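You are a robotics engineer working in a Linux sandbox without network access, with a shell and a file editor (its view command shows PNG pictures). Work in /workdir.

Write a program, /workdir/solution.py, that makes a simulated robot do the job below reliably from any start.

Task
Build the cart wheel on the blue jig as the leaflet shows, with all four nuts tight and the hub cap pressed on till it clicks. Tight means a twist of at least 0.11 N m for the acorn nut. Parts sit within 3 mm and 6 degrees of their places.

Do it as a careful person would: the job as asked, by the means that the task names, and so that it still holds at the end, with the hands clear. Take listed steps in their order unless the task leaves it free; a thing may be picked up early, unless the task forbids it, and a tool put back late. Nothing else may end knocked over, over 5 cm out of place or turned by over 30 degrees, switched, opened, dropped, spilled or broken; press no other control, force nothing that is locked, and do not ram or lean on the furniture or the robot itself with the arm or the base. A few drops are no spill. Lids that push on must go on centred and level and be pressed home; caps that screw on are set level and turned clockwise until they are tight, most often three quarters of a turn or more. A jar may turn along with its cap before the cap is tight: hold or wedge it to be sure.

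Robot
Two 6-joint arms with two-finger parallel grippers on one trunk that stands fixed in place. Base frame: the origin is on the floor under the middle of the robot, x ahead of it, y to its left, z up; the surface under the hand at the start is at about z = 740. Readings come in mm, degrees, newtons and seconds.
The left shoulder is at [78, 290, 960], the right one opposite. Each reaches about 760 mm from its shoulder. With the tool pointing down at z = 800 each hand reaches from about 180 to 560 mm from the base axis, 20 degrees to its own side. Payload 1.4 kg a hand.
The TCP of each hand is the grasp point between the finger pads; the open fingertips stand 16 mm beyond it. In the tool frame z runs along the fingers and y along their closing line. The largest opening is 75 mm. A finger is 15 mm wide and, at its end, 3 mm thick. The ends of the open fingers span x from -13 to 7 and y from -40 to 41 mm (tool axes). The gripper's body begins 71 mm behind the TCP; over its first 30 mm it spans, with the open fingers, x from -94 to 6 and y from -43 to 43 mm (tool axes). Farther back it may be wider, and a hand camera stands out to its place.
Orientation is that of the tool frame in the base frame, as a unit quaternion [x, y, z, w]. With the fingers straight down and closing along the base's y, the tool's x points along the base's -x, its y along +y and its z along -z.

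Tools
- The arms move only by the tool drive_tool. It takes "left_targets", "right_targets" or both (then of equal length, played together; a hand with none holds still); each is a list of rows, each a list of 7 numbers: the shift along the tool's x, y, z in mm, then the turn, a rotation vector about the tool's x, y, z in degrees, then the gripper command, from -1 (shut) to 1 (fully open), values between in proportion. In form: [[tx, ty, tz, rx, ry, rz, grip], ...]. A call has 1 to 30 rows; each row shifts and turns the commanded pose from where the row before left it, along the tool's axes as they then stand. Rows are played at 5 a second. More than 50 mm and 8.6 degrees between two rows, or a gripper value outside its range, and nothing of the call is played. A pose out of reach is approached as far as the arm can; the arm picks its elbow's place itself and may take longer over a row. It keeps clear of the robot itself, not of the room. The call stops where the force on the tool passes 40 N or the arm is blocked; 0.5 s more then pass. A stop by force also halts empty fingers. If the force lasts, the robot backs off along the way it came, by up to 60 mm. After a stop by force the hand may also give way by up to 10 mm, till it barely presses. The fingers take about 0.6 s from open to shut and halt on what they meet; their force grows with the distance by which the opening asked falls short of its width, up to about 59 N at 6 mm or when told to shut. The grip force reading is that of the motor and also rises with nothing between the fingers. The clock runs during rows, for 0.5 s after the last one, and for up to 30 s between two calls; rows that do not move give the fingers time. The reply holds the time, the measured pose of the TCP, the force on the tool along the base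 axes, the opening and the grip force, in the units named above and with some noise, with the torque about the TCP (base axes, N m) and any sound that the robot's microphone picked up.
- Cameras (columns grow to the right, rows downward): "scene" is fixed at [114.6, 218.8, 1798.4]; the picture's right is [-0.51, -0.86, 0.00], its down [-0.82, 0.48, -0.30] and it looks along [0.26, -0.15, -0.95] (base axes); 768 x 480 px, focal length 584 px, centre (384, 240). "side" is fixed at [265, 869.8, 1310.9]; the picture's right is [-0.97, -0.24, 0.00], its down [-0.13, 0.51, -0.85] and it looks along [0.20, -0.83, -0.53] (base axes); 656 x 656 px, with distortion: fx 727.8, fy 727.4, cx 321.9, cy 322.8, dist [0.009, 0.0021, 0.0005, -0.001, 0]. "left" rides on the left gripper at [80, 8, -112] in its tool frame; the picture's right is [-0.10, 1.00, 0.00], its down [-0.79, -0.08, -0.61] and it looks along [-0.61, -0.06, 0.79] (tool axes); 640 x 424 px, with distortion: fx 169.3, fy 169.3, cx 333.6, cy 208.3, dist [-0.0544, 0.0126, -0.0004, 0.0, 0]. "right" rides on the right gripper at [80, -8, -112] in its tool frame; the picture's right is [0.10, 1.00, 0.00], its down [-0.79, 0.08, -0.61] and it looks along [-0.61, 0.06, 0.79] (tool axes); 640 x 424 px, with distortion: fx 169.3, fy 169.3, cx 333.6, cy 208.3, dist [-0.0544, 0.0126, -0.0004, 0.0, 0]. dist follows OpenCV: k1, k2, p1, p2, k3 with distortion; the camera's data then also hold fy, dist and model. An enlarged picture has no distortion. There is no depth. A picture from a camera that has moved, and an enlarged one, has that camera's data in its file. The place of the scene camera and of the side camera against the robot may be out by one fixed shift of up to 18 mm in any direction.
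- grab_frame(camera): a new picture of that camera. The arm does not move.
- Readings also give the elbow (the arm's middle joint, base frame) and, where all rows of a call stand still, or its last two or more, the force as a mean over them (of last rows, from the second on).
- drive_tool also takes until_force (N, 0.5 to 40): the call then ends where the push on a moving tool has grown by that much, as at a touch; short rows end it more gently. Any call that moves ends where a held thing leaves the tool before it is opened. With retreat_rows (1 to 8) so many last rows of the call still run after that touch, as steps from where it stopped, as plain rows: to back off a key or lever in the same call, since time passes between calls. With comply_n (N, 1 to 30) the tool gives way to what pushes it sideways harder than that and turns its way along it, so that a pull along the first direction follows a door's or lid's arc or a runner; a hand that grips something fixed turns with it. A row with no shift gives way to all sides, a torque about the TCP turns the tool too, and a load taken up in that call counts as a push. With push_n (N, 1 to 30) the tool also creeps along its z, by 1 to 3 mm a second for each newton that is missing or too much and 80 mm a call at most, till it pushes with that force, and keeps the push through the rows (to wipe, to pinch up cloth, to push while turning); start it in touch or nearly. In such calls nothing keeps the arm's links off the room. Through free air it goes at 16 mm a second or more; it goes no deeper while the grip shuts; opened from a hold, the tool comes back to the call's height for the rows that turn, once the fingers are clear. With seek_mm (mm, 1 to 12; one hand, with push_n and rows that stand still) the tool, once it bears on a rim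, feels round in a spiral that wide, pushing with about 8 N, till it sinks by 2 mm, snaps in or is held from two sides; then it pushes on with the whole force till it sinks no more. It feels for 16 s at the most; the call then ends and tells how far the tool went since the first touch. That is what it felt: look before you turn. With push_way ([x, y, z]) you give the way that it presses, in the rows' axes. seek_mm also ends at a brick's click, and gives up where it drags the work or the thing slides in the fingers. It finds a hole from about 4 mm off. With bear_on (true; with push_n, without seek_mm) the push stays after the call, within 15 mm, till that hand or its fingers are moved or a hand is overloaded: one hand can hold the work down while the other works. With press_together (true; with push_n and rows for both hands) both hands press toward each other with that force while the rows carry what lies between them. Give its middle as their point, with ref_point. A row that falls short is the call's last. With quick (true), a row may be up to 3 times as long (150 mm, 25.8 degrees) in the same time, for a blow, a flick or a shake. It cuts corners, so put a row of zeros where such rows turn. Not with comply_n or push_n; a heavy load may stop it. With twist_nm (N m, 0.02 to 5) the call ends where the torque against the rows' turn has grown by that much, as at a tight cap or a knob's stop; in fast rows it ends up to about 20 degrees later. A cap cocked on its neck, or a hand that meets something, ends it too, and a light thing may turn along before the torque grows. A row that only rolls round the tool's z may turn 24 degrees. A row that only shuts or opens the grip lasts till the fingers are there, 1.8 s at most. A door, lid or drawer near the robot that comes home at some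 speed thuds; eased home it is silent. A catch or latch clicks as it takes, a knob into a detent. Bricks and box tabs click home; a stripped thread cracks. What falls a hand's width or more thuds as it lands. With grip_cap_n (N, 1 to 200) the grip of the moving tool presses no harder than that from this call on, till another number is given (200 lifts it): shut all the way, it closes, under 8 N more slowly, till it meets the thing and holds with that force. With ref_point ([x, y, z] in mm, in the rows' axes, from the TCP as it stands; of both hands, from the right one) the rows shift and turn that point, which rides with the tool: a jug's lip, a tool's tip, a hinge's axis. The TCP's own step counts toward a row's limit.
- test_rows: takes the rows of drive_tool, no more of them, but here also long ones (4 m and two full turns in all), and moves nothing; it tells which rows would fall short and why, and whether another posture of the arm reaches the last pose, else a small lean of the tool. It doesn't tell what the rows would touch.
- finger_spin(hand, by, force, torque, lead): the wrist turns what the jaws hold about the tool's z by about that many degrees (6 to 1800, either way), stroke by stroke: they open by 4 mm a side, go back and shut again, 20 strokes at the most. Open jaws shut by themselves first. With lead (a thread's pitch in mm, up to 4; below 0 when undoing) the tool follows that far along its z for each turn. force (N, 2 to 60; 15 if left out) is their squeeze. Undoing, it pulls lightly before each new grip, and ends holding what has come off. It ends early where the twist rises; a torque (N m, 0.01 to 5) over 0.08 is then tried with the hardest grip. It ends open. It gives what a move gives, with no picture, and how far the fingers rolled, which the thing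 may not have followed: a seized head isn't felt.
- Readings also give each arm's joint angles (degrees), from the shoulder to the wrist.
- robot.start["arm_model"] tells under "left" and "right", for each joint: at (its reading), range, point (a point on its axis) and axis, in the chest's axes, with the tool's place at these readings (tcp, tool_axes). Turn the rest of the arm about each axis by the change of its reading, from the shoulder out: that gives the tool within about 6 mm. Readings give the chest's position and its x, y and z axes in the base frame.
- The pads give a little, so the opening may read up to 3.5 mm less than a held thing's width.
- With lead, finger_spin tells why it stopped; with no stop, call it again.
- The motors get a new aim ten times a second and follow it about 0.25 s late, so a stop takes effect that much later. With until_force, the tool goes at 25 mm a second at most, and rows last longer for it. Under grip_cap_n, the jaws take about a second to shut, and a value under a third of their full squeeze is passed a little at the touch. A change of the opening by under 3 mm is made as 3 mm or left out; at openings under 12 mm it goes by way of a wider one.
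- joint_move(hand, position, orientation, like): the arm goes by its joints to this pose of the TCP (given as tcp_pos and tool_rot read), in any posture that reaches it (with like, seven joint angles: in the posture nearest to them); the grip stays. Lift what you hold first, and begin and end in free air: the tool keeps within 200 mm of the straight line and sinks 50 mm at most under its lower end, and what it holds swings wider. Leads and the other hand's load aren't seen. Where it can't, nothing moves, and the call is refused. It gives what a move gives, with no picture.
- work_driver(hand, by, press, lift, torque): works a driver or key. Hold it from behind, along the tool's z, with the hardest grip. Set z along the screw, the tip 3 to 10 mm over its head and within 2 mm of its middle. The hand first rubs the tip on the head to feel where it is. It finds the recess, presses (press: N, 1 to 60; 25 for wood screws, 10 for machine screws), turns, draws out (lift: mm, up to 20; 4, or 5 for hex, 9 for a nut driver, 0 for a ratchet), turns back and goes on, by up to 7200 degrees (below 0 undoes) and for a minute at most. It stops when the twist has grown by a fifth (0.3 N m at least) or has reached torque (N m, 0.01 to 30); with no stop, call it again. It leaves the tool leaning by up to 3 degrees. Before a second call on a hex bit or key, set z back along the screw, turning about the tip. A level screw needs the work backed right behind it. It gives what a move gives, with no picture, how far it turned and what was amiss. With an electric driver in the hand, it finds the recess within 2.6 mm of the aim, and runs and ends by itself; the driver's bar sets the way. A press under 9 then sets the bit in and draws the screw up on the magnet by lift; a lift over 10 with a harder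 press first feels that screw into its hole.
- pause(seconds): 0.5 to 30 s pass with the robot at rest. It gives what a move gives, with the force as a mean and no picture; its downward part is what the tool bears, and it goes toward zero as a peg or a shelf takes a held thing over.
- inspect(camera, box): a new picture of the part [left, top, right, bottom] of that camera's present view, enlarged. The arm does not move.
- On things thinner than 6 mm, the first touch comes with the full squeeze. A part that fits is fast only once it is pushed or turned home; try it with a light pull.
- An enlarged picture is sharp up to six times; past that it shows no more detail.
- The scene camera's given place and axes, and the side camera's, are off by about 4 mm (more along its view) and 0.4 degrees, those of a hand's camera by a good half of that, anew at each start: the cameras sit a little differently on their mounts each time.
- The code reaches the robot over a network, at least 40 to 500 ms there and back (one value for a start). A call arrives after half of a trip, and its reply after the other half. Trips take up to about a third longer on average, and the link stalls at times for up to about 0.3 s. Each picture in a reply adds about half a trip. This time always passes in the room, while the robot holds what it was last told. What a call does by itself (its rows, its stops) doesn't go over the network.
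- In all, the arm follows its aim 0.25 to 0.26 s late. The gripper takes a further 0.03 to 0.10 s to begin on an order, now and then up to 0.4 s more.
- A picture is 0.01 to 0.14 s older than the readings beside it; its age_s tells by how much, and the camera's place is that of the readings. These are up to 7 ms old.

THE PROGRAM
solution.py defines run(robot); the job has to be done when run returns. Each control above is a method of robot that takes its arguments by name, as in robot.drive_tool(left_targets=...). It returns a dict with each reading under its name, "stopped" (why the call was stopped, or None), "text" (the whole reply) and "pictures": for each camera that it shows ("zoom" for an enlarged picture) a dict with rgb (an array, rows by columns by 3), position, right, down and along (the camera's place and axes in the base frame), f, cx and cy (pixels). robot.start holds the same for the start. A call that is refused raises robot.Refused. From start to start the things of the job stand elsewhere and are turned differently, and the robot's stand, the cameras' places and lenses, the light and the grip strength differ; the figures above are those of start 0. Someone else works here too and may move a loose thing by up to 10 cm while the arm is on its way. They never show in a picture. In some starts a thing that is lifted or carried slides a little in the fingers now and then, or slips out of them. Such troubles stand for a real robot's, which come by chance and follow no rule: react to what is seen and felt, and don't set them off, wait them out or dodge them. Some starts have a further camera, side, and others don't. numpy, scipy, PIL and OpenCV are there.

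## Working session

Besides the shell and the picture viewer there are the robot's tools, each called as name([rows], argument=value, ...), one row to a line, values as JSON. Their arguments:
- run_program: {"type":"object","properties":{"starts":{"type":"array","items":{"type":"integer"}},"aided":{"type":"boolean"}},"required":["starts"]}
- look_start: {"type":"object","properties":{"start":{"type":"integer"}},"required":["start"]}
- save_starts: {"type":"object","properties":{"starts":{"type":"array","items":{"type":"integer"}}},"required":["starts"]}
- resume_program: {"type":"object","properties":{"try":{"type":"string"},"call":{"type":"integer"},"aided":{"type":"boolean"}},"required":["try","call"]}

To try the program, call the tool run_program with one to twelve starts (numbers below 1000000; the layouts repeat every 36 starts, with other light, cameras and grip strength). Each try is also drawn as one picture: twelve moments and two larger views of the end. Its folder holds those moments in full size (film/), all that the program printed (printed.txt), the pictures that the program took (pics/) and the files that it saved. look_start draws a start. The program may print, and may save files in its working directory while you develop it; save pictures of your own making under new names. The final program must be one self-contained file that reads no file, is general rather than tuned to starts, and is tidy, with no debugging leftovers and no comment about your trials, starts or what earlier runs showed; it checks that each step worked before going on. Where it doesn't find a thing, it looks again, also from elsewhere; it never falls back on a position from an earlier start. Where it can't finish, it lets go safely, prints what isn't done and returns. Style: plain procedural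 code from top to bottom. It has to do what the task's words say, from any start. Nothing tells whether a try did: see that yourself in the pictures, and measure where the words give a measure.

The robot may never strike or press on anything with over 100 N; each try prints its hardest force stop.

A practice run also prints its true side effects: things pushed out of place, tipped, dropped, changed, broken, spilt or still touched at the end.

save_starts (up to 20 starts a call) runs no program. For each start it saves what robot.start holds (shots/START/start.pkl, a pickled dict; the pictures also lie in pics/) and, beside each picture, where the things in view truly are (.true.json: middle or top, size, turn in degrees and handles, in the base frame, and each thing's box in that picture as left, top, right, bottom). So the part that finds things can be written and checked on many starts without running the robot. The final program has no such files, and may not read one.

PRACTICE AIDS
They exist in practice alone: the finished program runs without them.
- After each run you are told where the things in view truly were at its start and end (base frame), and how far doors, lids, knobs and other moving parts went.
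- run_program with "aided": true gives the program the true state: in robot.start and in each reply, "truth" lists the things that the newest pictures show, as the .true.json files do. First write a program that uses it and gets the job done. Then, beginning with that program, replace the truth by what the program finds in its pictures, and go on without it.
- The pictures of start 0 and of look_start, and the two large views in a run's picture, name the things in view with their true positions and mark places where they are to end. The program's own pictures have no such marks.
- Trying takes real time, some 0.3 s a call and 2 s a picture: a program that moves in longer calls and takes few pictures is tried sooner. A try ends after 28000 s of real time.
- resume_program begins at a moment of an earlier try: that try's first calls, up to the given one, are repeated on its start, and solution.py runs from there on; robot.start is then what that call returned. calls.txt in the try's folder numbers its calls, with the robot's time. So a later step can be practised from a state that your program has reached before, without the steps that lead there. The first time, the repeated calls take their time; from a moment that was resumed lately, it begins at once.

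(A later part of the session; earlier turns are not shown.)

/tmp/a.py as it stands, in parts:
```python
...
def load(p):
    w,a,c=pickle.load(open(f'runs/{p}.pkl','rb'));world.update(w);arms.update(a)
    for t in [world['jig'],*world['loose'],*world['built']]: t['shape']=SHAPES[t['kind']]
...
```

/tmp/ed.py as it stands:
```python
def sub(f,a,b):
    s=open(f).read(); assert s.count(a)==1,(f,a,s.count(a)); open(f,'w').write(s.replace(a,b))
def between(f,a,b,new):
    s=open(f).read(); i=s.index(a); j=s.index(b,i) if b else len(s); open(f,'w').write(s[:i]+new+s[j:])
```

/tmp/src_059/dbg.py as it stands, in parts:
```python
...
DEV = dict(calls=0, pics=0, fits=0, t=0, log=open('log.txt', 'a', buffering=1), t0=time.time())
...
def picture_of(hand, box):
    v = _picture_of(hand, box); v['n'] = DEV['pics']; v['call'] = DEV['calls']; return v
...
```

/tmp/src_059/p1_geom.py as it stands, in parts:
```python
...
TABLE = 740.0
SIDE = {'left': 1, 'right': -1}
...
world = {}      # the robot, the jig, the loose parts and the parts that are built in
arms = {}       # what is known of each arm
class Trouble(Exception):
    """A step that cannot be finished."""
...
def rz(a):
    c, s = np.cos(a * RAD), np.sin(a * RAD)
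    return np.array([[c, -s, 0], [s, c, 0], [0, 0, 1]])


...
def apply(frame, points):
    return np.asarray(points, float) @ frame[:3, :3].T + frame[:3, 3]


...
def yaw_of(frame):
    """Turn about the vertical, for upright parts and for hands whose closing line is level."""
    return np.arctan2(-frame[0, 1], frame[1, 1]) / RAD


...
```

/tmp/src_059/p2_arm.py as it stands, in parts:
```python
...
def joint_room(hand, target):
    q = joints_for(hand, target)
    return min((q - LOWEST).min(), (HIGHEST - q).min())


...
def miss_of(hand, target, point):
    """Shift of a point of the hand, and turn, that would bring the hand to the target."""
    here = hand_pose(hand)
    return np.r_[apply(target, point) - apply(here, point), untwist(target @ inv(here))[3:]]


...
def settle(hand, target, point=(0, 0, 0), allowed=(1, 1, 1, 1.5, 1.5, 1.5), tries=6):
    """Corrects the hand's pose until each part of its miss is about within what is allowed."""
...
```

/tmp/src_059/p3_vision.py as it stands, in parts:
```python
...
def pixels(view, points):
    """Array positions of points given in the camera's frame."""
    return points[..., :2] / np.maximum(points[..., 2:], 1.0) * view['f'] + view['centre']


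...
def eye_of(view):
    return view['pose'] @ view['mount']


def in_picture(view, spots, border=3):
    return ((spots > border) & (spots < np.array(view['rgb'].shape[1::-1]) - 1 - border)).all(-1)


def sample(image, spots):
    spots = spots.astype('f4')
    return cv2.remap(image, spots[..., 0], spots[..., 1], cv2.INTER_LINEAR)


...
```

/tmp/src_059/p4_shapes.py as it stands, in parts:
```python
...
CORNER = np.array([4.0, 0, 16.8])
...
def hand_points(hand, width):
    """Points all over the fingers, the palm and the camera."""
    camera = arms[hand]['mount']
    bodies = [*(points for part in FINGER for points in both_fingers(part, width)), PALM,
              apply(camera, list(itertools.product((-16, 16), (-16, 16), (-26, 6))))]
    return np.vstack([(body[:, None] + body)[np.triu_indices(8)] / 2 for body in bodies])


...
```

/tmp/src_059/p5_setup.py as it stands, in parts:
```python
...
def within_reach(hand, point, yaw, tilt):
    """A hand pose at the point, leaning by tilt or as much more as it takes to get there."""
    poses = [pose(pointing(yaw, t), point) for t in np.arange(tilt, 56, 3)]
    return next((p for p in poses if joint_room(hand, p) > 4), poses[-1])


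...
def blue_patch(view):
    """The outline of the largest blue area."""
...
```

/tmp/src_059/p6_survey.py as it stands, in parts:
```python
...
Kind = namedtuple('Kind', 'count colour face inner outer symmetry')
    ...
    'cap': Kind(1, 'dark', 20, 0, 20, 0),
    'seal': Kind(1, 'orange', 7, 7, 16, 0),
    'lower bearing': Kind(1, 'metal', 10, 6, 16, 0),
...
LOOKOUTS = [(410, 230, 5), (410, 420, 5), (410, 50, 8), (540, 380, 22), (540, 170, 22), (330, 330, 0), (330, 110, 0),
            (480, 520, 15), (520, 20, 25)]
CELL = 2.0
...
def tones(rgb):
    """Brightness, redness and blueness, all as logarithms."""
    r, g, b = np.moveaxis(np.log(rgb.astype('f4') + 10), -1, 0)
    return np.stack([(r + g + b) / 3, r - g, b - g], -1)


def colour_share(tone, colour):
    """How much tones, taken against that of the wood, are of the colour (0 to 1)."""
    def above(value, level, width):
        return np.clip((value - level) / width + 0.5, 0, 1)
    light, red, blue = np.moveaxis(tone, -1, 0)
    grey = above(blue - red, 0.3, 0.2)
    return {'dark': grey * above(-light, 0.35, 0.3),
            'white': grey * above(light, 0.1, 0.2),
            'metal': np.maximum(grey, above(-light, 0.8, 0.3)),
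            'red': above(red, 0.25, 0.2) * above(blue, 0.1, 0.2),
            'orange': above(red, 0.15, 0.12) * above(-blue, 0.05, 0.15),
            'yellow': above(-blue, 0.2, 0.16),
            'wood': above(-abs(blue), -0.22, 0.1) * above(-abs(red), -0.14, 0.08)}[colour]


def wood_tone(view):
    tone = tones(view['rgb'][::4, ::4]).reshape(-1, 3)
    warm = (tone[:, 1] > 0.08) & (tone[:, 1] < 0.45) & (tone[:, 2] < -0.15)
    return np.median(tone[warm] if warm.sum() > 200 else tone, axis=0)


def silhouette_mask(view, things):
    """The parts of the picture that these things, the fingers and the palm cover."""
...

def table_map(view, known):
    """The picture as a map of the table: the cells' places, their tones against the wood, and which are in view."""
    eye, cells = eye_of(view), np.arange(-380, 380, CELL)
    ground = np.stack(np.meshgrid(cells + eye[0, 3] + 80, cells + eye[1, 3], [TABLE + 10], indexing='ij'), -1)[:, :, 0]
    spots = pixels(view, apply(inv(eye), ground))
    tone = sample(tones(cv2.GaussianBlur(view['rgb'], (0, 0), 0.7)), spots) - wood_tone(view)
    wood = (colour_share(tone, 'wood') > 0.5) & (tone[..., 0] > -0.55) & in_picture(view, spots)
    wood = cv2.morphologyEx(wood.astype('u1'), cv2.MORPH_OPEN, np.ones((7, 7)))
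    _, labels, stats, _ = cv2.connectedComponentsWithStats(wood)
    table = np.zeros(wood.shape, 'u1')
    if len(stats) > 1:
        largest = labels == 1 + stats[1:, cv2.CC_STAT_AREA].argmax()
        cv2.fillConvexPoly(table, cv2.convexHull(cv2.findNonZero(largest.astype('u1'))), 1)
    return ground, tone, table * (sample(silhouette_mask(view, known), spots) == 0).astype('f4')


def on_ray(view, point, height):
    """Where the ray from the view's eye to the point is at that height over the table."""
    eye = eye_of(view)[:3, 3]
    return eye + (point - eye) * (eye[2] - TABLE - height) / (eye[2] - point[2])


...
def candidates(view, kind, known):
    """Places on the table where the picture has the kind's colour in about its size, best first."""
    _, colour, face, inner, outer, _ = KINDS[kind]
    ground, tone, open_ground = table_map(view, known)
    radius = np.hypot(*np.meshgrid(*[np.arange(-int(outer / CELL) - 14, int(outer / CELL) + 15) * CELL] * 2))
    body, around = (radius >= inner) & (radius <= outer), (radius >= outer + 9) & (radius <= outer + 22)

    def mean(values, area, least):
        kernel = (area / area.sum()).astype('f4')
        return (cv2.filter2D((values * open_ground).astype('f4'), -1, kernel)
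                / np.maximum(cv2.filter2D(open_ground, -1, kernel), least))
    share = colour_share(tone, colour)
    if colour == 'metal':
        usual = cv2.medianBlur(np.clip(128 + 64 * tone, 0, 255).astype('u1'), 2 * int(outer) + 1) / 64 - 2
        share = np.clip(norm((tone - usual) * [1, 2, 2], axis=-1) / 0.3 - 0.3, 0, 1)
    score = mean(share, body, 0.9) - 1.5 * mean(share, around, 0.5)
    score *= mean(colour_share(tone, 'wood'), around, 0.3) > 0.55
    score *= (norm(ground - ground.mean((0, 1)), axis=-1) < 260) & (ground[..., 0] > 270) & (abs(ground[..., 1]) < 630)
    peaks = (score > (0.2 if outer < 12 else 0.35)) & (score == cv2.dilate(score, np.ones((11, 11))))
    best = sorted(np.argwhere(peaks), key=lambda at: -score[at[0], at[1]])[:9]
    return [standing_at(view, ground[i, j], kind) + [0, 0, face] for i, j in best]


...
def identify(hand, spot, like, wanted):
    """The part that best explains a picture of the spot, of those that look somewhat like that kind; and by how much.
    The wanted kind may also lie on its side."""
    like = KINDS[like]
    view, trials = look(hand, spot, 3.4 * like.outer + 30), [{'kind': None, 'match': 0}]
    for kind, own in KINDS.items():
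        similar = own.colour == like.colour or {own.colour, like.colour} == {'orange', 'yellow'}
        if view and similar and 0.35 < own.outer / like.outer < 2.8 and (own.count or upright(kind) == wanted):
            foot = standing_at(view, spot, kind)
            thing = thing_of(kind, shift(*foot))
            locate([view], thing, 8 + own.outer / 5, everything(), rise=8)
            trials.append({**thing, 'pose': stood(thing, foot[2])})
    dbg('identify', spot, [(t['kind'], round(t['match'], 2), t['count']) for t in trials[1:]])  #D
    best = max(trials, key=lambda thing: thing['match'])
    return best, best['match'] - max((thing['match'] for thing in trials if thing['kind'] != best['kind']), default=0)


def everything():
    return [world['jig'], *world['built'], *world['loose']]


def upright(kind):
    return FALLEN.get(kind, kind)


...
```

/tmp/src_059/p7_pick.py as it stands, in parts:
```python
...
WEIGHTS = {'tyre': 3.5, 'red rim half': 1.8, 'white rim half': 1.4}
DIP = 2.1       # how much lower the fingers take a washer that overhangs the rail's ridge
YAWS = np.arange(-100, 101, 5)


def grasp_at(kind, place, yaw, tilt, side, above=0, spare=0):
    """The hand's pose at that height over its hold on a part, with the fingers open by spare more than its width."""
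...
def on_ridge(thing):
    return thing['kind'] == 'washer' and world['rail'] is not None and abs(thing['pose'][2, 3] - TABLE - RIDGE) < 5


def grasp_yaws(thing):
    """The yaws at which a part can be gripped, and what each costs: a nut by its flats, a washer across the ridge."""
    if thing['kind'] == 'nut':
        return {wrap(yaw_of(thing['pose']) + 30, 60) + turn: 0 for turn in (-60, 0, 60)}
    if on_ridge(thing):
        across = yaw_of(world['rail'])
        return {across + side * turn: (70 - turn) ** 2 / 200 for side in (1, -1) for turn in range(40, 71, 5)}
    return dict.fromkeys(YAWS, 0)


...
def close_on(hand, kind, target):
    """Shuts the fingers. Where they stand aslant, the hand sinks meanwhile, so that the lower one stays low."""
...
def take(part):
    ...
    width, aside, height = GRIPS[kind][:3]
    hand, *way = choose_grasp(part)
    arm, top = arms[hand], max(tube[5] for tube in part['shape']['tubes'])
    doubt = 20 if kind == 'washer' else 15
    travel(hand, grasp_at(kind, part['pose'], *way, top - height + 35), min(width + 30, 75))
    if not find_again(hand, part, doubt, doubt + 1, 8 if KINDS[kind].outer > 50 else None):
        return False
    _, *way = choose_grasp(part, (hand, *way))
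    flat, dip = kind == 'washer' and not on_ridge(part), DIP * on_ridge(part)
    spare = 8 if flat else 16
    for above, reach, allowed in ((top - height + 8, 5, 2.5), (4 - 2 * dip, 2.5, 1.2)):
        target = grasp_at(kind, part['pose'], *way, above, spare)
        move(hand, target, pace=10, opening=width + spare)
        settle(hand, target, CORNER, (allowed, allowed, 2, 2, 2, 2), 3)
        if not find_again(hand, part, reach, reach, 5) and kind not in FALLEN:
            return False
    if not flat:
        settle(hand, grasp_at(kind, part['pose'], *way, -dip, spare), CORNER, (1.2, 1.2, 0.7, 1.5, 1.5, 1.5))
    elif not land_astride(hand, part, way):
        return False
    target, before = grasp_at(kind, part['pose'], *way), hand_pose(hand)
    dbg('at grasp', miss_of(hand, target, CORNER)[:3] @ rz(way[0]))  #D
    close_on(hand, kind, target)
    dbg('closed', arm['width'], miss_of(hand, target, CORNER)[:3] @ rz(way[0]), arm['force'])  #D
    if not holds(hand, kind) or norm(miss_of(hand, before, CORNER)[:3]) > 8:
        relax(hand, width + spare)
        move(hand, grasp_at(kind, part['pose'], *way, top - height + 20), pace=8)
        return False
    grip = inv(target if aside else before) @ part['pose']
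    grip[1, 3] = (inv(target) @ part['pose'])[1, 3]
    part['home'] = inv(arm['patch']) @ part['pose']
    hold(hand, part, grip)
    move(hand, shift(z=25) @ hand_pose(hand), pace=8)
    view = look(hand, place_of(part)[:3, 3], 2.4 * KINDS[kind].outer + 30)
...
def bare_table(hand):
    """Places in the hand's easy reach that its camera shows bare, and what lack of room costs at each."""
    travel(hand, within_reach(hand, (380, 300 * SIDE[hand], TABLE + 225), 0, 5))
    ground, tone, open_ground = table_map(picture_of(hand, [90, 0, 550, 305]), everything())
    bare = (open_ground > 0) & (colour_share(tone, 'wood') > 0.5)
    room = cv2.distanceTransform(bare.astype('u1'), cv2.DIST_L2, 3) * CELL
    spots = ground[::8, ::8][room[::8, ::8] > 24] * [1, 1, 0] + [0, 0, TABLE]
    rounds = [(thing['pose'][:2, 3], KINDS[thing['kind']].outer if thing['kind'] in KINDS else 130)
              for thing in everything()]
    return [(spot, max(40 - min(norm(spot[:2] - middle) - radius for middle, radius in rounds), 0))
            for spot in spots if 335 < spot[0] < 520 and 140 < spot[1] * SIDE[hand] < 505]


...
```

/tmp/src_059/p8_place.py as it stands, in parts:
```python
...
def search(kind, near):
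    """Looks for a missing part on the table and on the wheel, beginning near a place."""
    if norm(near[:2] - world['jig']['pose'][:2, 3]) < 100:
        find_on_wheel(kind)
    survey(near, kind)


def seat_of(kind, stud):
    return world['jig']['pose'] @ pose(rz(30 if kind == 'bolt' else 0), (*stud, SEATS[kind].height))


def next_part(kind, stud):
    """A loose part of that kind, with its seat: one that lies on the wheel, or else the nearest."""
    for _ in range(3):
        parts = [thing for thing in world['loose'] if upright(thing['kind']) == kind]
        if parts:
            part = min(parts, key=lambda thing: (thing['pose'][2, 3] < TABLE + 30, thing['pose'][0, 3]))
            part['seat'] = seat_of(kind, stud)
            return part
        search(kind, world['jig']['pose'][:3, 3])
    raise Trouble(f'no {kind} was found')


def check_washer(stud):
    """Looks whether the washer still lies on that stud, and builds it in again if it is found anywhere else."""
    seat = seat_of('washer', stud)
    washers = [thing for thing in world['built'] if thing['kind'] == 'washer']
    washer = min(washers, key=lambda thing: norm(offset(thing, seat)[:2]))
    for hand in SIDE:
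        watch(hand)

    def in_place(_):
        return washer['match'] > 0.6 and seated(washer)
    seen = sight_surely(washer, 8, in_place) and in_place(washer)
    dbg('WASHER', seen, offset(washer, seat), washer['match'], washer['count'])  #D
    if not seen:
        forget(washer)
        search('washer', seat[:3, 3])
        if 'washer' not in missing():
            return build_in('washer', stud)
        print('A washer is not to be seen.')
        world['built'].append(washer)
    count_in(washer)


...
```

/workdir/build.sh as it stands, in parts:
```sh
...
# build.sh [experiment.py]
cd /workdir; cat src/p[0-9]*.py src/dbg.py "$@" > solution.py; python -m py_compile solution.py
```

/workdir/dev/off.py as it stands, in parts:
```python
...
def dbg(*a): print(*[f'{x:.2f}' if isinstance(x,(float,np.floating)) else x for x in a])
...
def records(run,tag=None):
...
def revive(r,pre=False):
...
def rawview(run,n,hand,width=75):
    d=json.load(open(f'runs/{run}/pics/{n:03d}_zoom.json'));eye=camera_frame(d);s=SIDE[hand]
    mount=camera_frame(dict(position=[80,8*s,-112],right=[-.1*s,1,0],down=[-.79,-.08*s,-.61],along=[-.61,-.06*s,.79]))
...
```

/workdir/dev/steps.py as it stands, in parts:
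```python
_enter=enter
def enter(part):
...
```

```bash
cd /workdir; python - <<'E'
exec(open('/tmp/ed.py').read())
f='src/p6_survey.py'
between(f,'def table_map(','def on_ray(','''def table_map(view, known):
    """The picture as a map of the table: the cells' places, their tones against the wood, how much they look like
    wood, and which are in view. Overexposed wood is known by its lack of blue alone."""
    eye, cells = eye_of(view), np.arange(-380, 380, CELL)
    ground = np.stack(np.meshgrid(cells + eye[0, 3] + 80, cells + eye[1, 3], [TABLE + 10], indexing='ij'), -1)[:, :, 0]
    spots = pixels(view, apply(inv(eye), ground))
    rgb = sample(cv2.GaussianBlur(view['rgb'], (0, 0), 0.7).astype('f4'), spots)
    tone = tones(rgb) - wood_tone(view)
    wood = np.maximum(colour_share(tone, 'wood'), (rgb[..., 0] > 248) & (rgb[..., 2] < 0.88 * rgb[..., 1]))
    plain = (wood > 0.5) & (tone[..., 0] > -0.55) & in_picture(view, spots)
    plain = cv2.morphologyEx(plain.astype('u1'), cv2.MORPH_OPEN, np.ones((7, 7)))
    _, labels, stats, _ = cv2.connectedComponentsWithStats(plain)
    table = np.zeros(plain.shape, 'u1')
    if len(stats) > 1:
        largest = labels == 1 + stats[1:, cv2.CC_STAT_AREA].argmax()
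        cv2.fillConvexPoly(table, cv2.convexHull(cv2.findNonZero(largest.astype('u1'))), 1)
    return ground, tone, wood, table * (sample(silhouette_mask(view, known), spots) == 0).astype('f4')


''')
sub(f,"    ground, tone, open_ground = table_map(view, known)","    ground, tone, wood, open_ground = table_map(view, known)")
sub(f,"mean(colour_share(tone, 'wood'), around, 0.3)","mean(wood, around, 0.3)")
sub(f,"'seal': Kind(1, 'orange',","'seal': Kind(1, 'yellow',")
sub(f,"            'orange': above(red, 0.15, 0.12) * above(-blue, 0.05, 0.15),\n","")
sub(f,"""        similar = own.colour == like.colour or {own.colour, like.colour} == {'orange', 'yellow'}
        if view and similar and 0.35 < own.outer / like.outer < 2.8 and (own.count or upright(kind) == wanted):
""","""        similar = own.colour == like.colour and 0.35 < own.outer / like.outer < 2.8
        if view and similar and (own.count or upright(kind) == wanted):
""")
f='src/p7_pick.py'
sub(f,"""    ground, tone, open_ground = table_map(picture_of(hand, [90, 0, 550, 305]), everything())
    bare = (open_ground > 0) & (colour_share(tone, 'wood') > 0.5)
""","""    ground, _, wood, open_ground = table_map(picture_of(hand, [90, 0, 550, 305]), everything())
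    bare = (open_ground > 0) & (wood > 0.5)
""")
E
time python dev/expose.py 052 058; python - <<'E'
exec(open('/workdir/dev/off.py').read())
world.update(rail=None,loose=[],built=[])
for n in (83,117,140,144,1686):
    v=rawview('060_start34',n,'right')
    print(n,candidates(v,'cap',[]),candidates(v,'seal',[]))
E
```

```text
85 cand/view 22.7 {'tyre': '0', 'red r': '0', 'white': '0', 'cap': '0', 'seal': '0', 'lower': '0', 'upper': '0', 'space': '0', 'washe': '2', 'nut': '0', 'bolt': '0'} 24
0 cand/view 23.1 {'tyre': '0', 'red r': '0', 'white': '0', 'cap': '0', 'seal': '0', 'lower': '0', 'upper': '0', 'space': '0', 'washe': '0', 'nut': '0', 'bolt': '0'} 24
195 cand/view 23.4 {'tyre': '0', 'red r': '0', 'white': '0', 'cap': '0', 'seal': '0', 'lower': '0', 'upper': '0', 'space': '0', 'washe': '0', 'nut': '1', 'bolt': '0'} 24
215 cand/view 23.2 {'tyre': '0', 'red r': '0', 'white': '0', 'cap': '0', 'seal': '0', 'lower': '1', 'upper': '0', 'space': '0', 'washe': '0', 'nut': '2', 'bolt': '0'} 24
235 cand/view 22.4 {'tyre': '0', 'red r': '0', 'white': '0', 'cap': '3', 'seal': '2', 'lower': '2', 'upper': '0', 'space': '0', 'washe': '0', 'nut': '1', 'bolt': '0'} 24
83 [] [array([ 479.03, -300.68,  747.  ])]
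117 [] [array([ 476.82, -311.79,  747.  ])]
140 [array([ 742.66, -350.96,  760.  ])] [array([ 482.23, -310.8 ,  747.  ])]
144 [] []
1686 [array([ 743.16, -350.54,  760.  ])] []
real	2m25.266s
user	4m25.452s
sys	0m16.877s
```

```bash
cd /workdir; md5sum solution.py; diff -r src /tmp/src_059
```

```text
2b7321e8f953f648434e618877b007b4  solution.py
diff -r src/p6_survey.py /tmp/src_059/p6_survey.py
11c11
<     'seal': Kind(1, 'yellow', 7, 7, 16, 0),
---
>     'seal': Kind(1, 'orange', 7, 7, 16, 0),
43a44
>             'orange': above(red, 0.15, 0.12) * above(-blue, 0.05, 0.15),
73,74c74
<     """The picture as a map of the table: the cells' places, their tones against the wood, how much they look like
<     wood, and which are in view. Overexposed wood is known by its lack of blue alone."""
---
>     """The picture as a map of the table: the cells' places, their tones against the wood, and which are in view."""
78,84c78,82
<     rgb = sample(cv2.GaussianBlur(view['rgb'], (0, 0), 0.7).astype('f4'), spots)
<     tone = tones(rgb) - wood_tone(view)
<     wood = np.maximum(colour_share(tone, 'wood'), (rgb[..., 0] > 248) & (rgb[..., 2] < 0.88 * rgb[..., 1]))
<     plain = (wood > 0.5) & (tone[..., 0] > -0.55) & in_picture(view, spots)
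<     plain = cv2.morphologyEx(plain.astype('u1'), cv2.MORPH_OPEN, np.ones((7, 7)))
<     _, labels, stats, _ = cv2.connectedComponentsWithStats(plain)
<     table = np.zeros(plain.shape, 'u1')
---
>     tone = sample(tones(cv2.GaussianBlur(view['rgb'], (0, 0), 0.7)), spots) - wood_tone(view)
>     wood = (colour_share(tone, 'wood') > 0.5) & (tone[..., 0] > -0.55) & in_picture(view, spots)
>     wood = cv2.morphologyEx(wood.astype('u1'), cv2.MORPH_OPEN, np.ones((7, 7)))
>     _, labels, stats, _ = cv2.connectedComponentsWithStats(wood)
>     table = np.zeros(wood.shape, 'u1')
88c86
<     return ground, tone, wood, table * (sample(silhouette_mask(view, known), spots) == 0).astype('f4')
---
>     return ground, tone, table * (sample(silhouette_mask(view, known), spots) == 0).astype('f4')
119c117
<     ground, tone, wood, open_ground = table_map(view, known)
---
>     ground, tone, open_ground = table_map(view, known)
132c130
<     score *= mean(wood, around, 0.3) > 0.55
---
>     score *= mean(colour_share(tone, 'wood'), around, 0.3) > 0.55
167,168c165,166
<         similar = own.colour == like.colour and 0.35 < own.outer / like.outer < 2.8
<         if view and similar and (own.count or upright(kind) == wanted):
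---
>         similar = own.colour == like.colour or {own.colour, like.colour} == {'orange', 'yellow'}
>         if view and similar and 0.35 < own.outer / like.outer < 2.8 and (own.count or upright(kind) == wanted):
diff -r src/p7_pick.py /tmp/src_059/p7_pick.py
301,302c301,302
<     ground, _, wood, open_ground = table_map(picture_of(hand, [90, 0, 550, 305]), everything())
<     bare = (open_ground > 0) & (wood > 0.5)
---
>     ground, tone, open_ground = table_map(picture_of(hand, [90, 0, 550, 305]), everything())
>     bare = (open_ground > 0) & (colour_share(tone, 'wood') > 0.5)
```

```bash
cd /workdir; python - <<'E'
exec(open('/tmp/ed.py').read())
f='src/p6_survey.py'
sub(f,"(480, 520, 15), (520, 20, 25)]","(480, 520, 15), (520, 20, 25), (600, 280, 30), (570, 460, 28)]")
f='src/p7_pick.py'
sub(f,'''def grasp_yaws(thing):''','''def dip_for(thing, yaw):
    """How much lower the fingers take a washer that overhangs the ridge; less where they could pinch the ridge."""
    return np.interp(abs(yaw - yaw_of(world['rail'])), (35, 55), (0, 2.1)) if on_ridge(thing) else 0


def grasp_yaws(thing):''')
sub(f,"DIP = 2.1       # how much lower the fingers take a washer that overhangs the rail's ridge\n","")
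sub(f,"not on_ridge(part), DIP * on_ridge(part)","not on_ridge(part), dip_for(part, way[0])")
sub(f,'''    dbg('at grasp', miss_of(hand, target, CORNER)[:3] @ rz(way[0]))  #D
    close_on(hand, kind, target)
''','''    dbg('at grasp', miss_of(hand, target, CORNER)[:3] @ rz(way[0]))  #D
    if on_ridge(part):
        set_fingers(hand, 0, 5, grip_cap_n=GENTLE)
    close_on(hand, kind, target)
''')
sub(f,'''    if not flat:
        settle(hand, grasp_at(kind, part['pose'], *way, -dip, spare), CORNER, (1.2, 1.2, 0.7, 1.5, 1.5, 1.5))
''','''    if not flat:
        target = grasp_at(kind, part['pose'], *way, -dip, spare)
        settle(hand, target, CORNER, (1.2, 1.2, 0.7, 1.5, 1.5, 1.5))
        if on_ridge(part):
            settle(hand, target, CORNER, (2, 2.5, 1, 4, 4, 4))
''')
sub(f,"YAWS = np.arange(-100, 101, 5)\n","GENTLE = 7      # a squeeze under which the fingers shut slowly, and so do not jerk the rail\nYAWS = np.arange(-100, 101, 5)\n")
f='src/p8_place.py'
between(f,"def next_part(","def check_washer(",'''def next_part(kind, stud):
    """A loose part of that kind, with its seat: one that lies on the wheel, or else the nearest."""
    for searches_left in (3, 2, 1, 0):
        parts = [thing for thing in world['loose'] if upright(thing['kind']) == kind]
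        if parts:
            part = min(parts, key=lambda thing: (thing['pose'][2, 3] < TABLE + 30, thing['pose'][0, 3]))
            part['seat'] = seat_of(kind, stud)
            return part
        if searches_left:
            search(kind, world['jig']['pose'][:3, 3])
    raise Trouble(f'no {kind} was found')


''')
s=open('src/dbg.py').read()
s=s.replace("_enter=enter","""_sf=set_fingers
def set_fingers(hand,opening,rows=3,**o):
    t=DEV['t']; _sf(hand,opening,rows,**o)
    if o.get('grip_cap_n',200)<25: dbg('   squeeze',o,DEV['t']-t,arms[hand]['width'],DEV['reply'][hand+'_grasp_force'])
_enter=enter""")
open('src/dbg.py','w').write(s)
E
python dev/lint.py; cat > /tmp/b.py <<'E'
exec(open('/workdir/dev/off.py').read())
import collections
out=collections.defaultdict(list)
for run in sorted(glob.glob('runs/058*'))[:12]:
    R=[r for r in records(run,'fit') if r['things'][0]['kind']=='jig'][:22]
    for r in R[::3]:
        V,T=revive(r); v=V[0]
        rgb=cv2.imread(f"{run}/pics/000_{v['hand']}.png")[::4,::4,::-1].reshape(-1,3); t=tones(rgb); warm=(t[:,1]>.08)&(t[:,1]<.45)&(t[:,2]<-.15)
        for level in (85,0,195,215,235):
            g=level/np.percentile(rgb[warm,1],75) if level else 1
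            h=blue_patch(dict(v,rgb=np.clip(v['rgb']*g,0,255).astype('u1')))
            out[level].append(0 if h is None else cv2.contourArea(h))
b=np.array(out[0])
for k,v in out.items(): print(k,len(v),np.percentile(np.array(v)/(b+1),[0,5,50,95,100]))
E
python /tmp/b.py; python - <<'E'
exec(open('/workdir/dev/off.py').read())
# where parts stood in the logged runs
P={}
for f in glob.glob('runs/*/state_s.pkl'):
    for t in pickle.load(open(f,'rb'))[0]['loose']: P.setdefault(t['kind'],[]).append(t['pose'][:2,3])
for k,v in P.items(): print(k,len(v),np.min(v,0).round(),np.max(v,0).round())
w,a,_=pickle.load(open('runs/058_start126/state_s.pkl','rb')); world.update(w); arms.update(a)
for x,y,t in LOOKOUTS[-3:]:
    for h in SIDE:
        p=within_reach(h,np.array([x,y*SIDE[h],TABLE+225]),0,t); print(h,x,y,round(np.degrees(np.arccos(-p[2,2]))),round(joint_room(h,p),1),(p@arms[h]['mount'])[:3,3].round(),apply(p,hand_points(h,75))[:,0].max().round())
E
```

```text
unused rows_between opening
unused line_to hand
unused move pace
unused sink first
unused sink step
unused genexpr .0
unused genexpr .0
unused genexpr .0
unused genexpr .0
unused genexpr .0
unused genexpr .0
unused moved x
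unused moved y
unused genexpr .0
unused genexpr .0
unused both_fingers points
unused both_fingers width
unused genexpr .0
unused within_reach point
unused within_reach yaw
unused genexpr .0
unused blue_patch areas
unused genexpr .0
unused silhouette_mask x
unused silhouette_mask y
unused silhouette_mask low
unused silhouette_mask high
unused candidates face
unused genexpr .0
unused missing have
unused genexpr .0
unused forget thing
unused genexpr .0
unused genexpr .0
unused genexpr .0
unused genexpr .0
unused grasp_yaws across
unused best_grasp width
unused best_grasp around
unused genexpr .0
unused genexpr .0
unused genexpr .0
unused genexpr .0
unused bare_table rounds
unused genexpr .0
unused find_new_home things
unused genexpr .0
unused genexpr .0
unused genexpr .0
unused swing_of nut
unused swing_of seat
unused swing_of others
unused turned_seat hand
unused turned_seat entry
unused turned_seat release
unused wiggle shake
unused wiggle middle
unused genexpr .0
unused genexpr .0
unused swing holding
unused swing push
unused plan_strokes nut
unused plan_strokes others
unused find_on_wheel built
unused find_on_wheel near
unused genexpr .0
unused fetch_washers wheel
unused genexpr .0
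unused globals {'run'}
85 96 [0.   0.   0.99 1.   1.  ]
0 96 [0. 0. 1. 1. 1.]
195 96 [     0.        0.        1.        1.01 159478.  ]
215 96 [     0.        0.        1.        1.01 168383.  ]
235 96 [     0.        0.        1.        1.01 185360.  ]
tyre 60 [402. 248.] [473. 305.]
spacer 60 [468. 354.] [619. 487.]
upper bearing 59 [367. 402.] [548. 500.]
lower bearing 60 [305. 416.] [492. 524.]
washer 240 [569.  63.] [689. 357.]
bolt 240 [ 303. -128.] [478. 147.]
red rim half 60 [ 372. -234.] [ 416. -132.]
white rim half 60 [ 544. -248.] [ 665. -108.]
seal 60 [ 322. -410.] [ 447. -295.]
nut 240 [ 295. -530.] [ 620. -201.]
cap 60 [ 449. -416.] [ 711. -276.]
left 520 20 31 9.0 [ 394.   26. 1021.] 564.0
right 520 20 34 14.1 [ 394.  -28. 1012.] 558.0
left 600 280 30 15.5 [ 475.  286. 1023.] 646.0
right 600 280 30 12.3 [ 477. -288. 1021.] 646.0
left 570 460 28 9.2 [ 447.  466. 1027.] 620.0
right 570 460 28 8.0 [ 449. -468. 1025.] 620.0
```

```bash
cd /workdir; ./st 20
```

```text
(no output)
```

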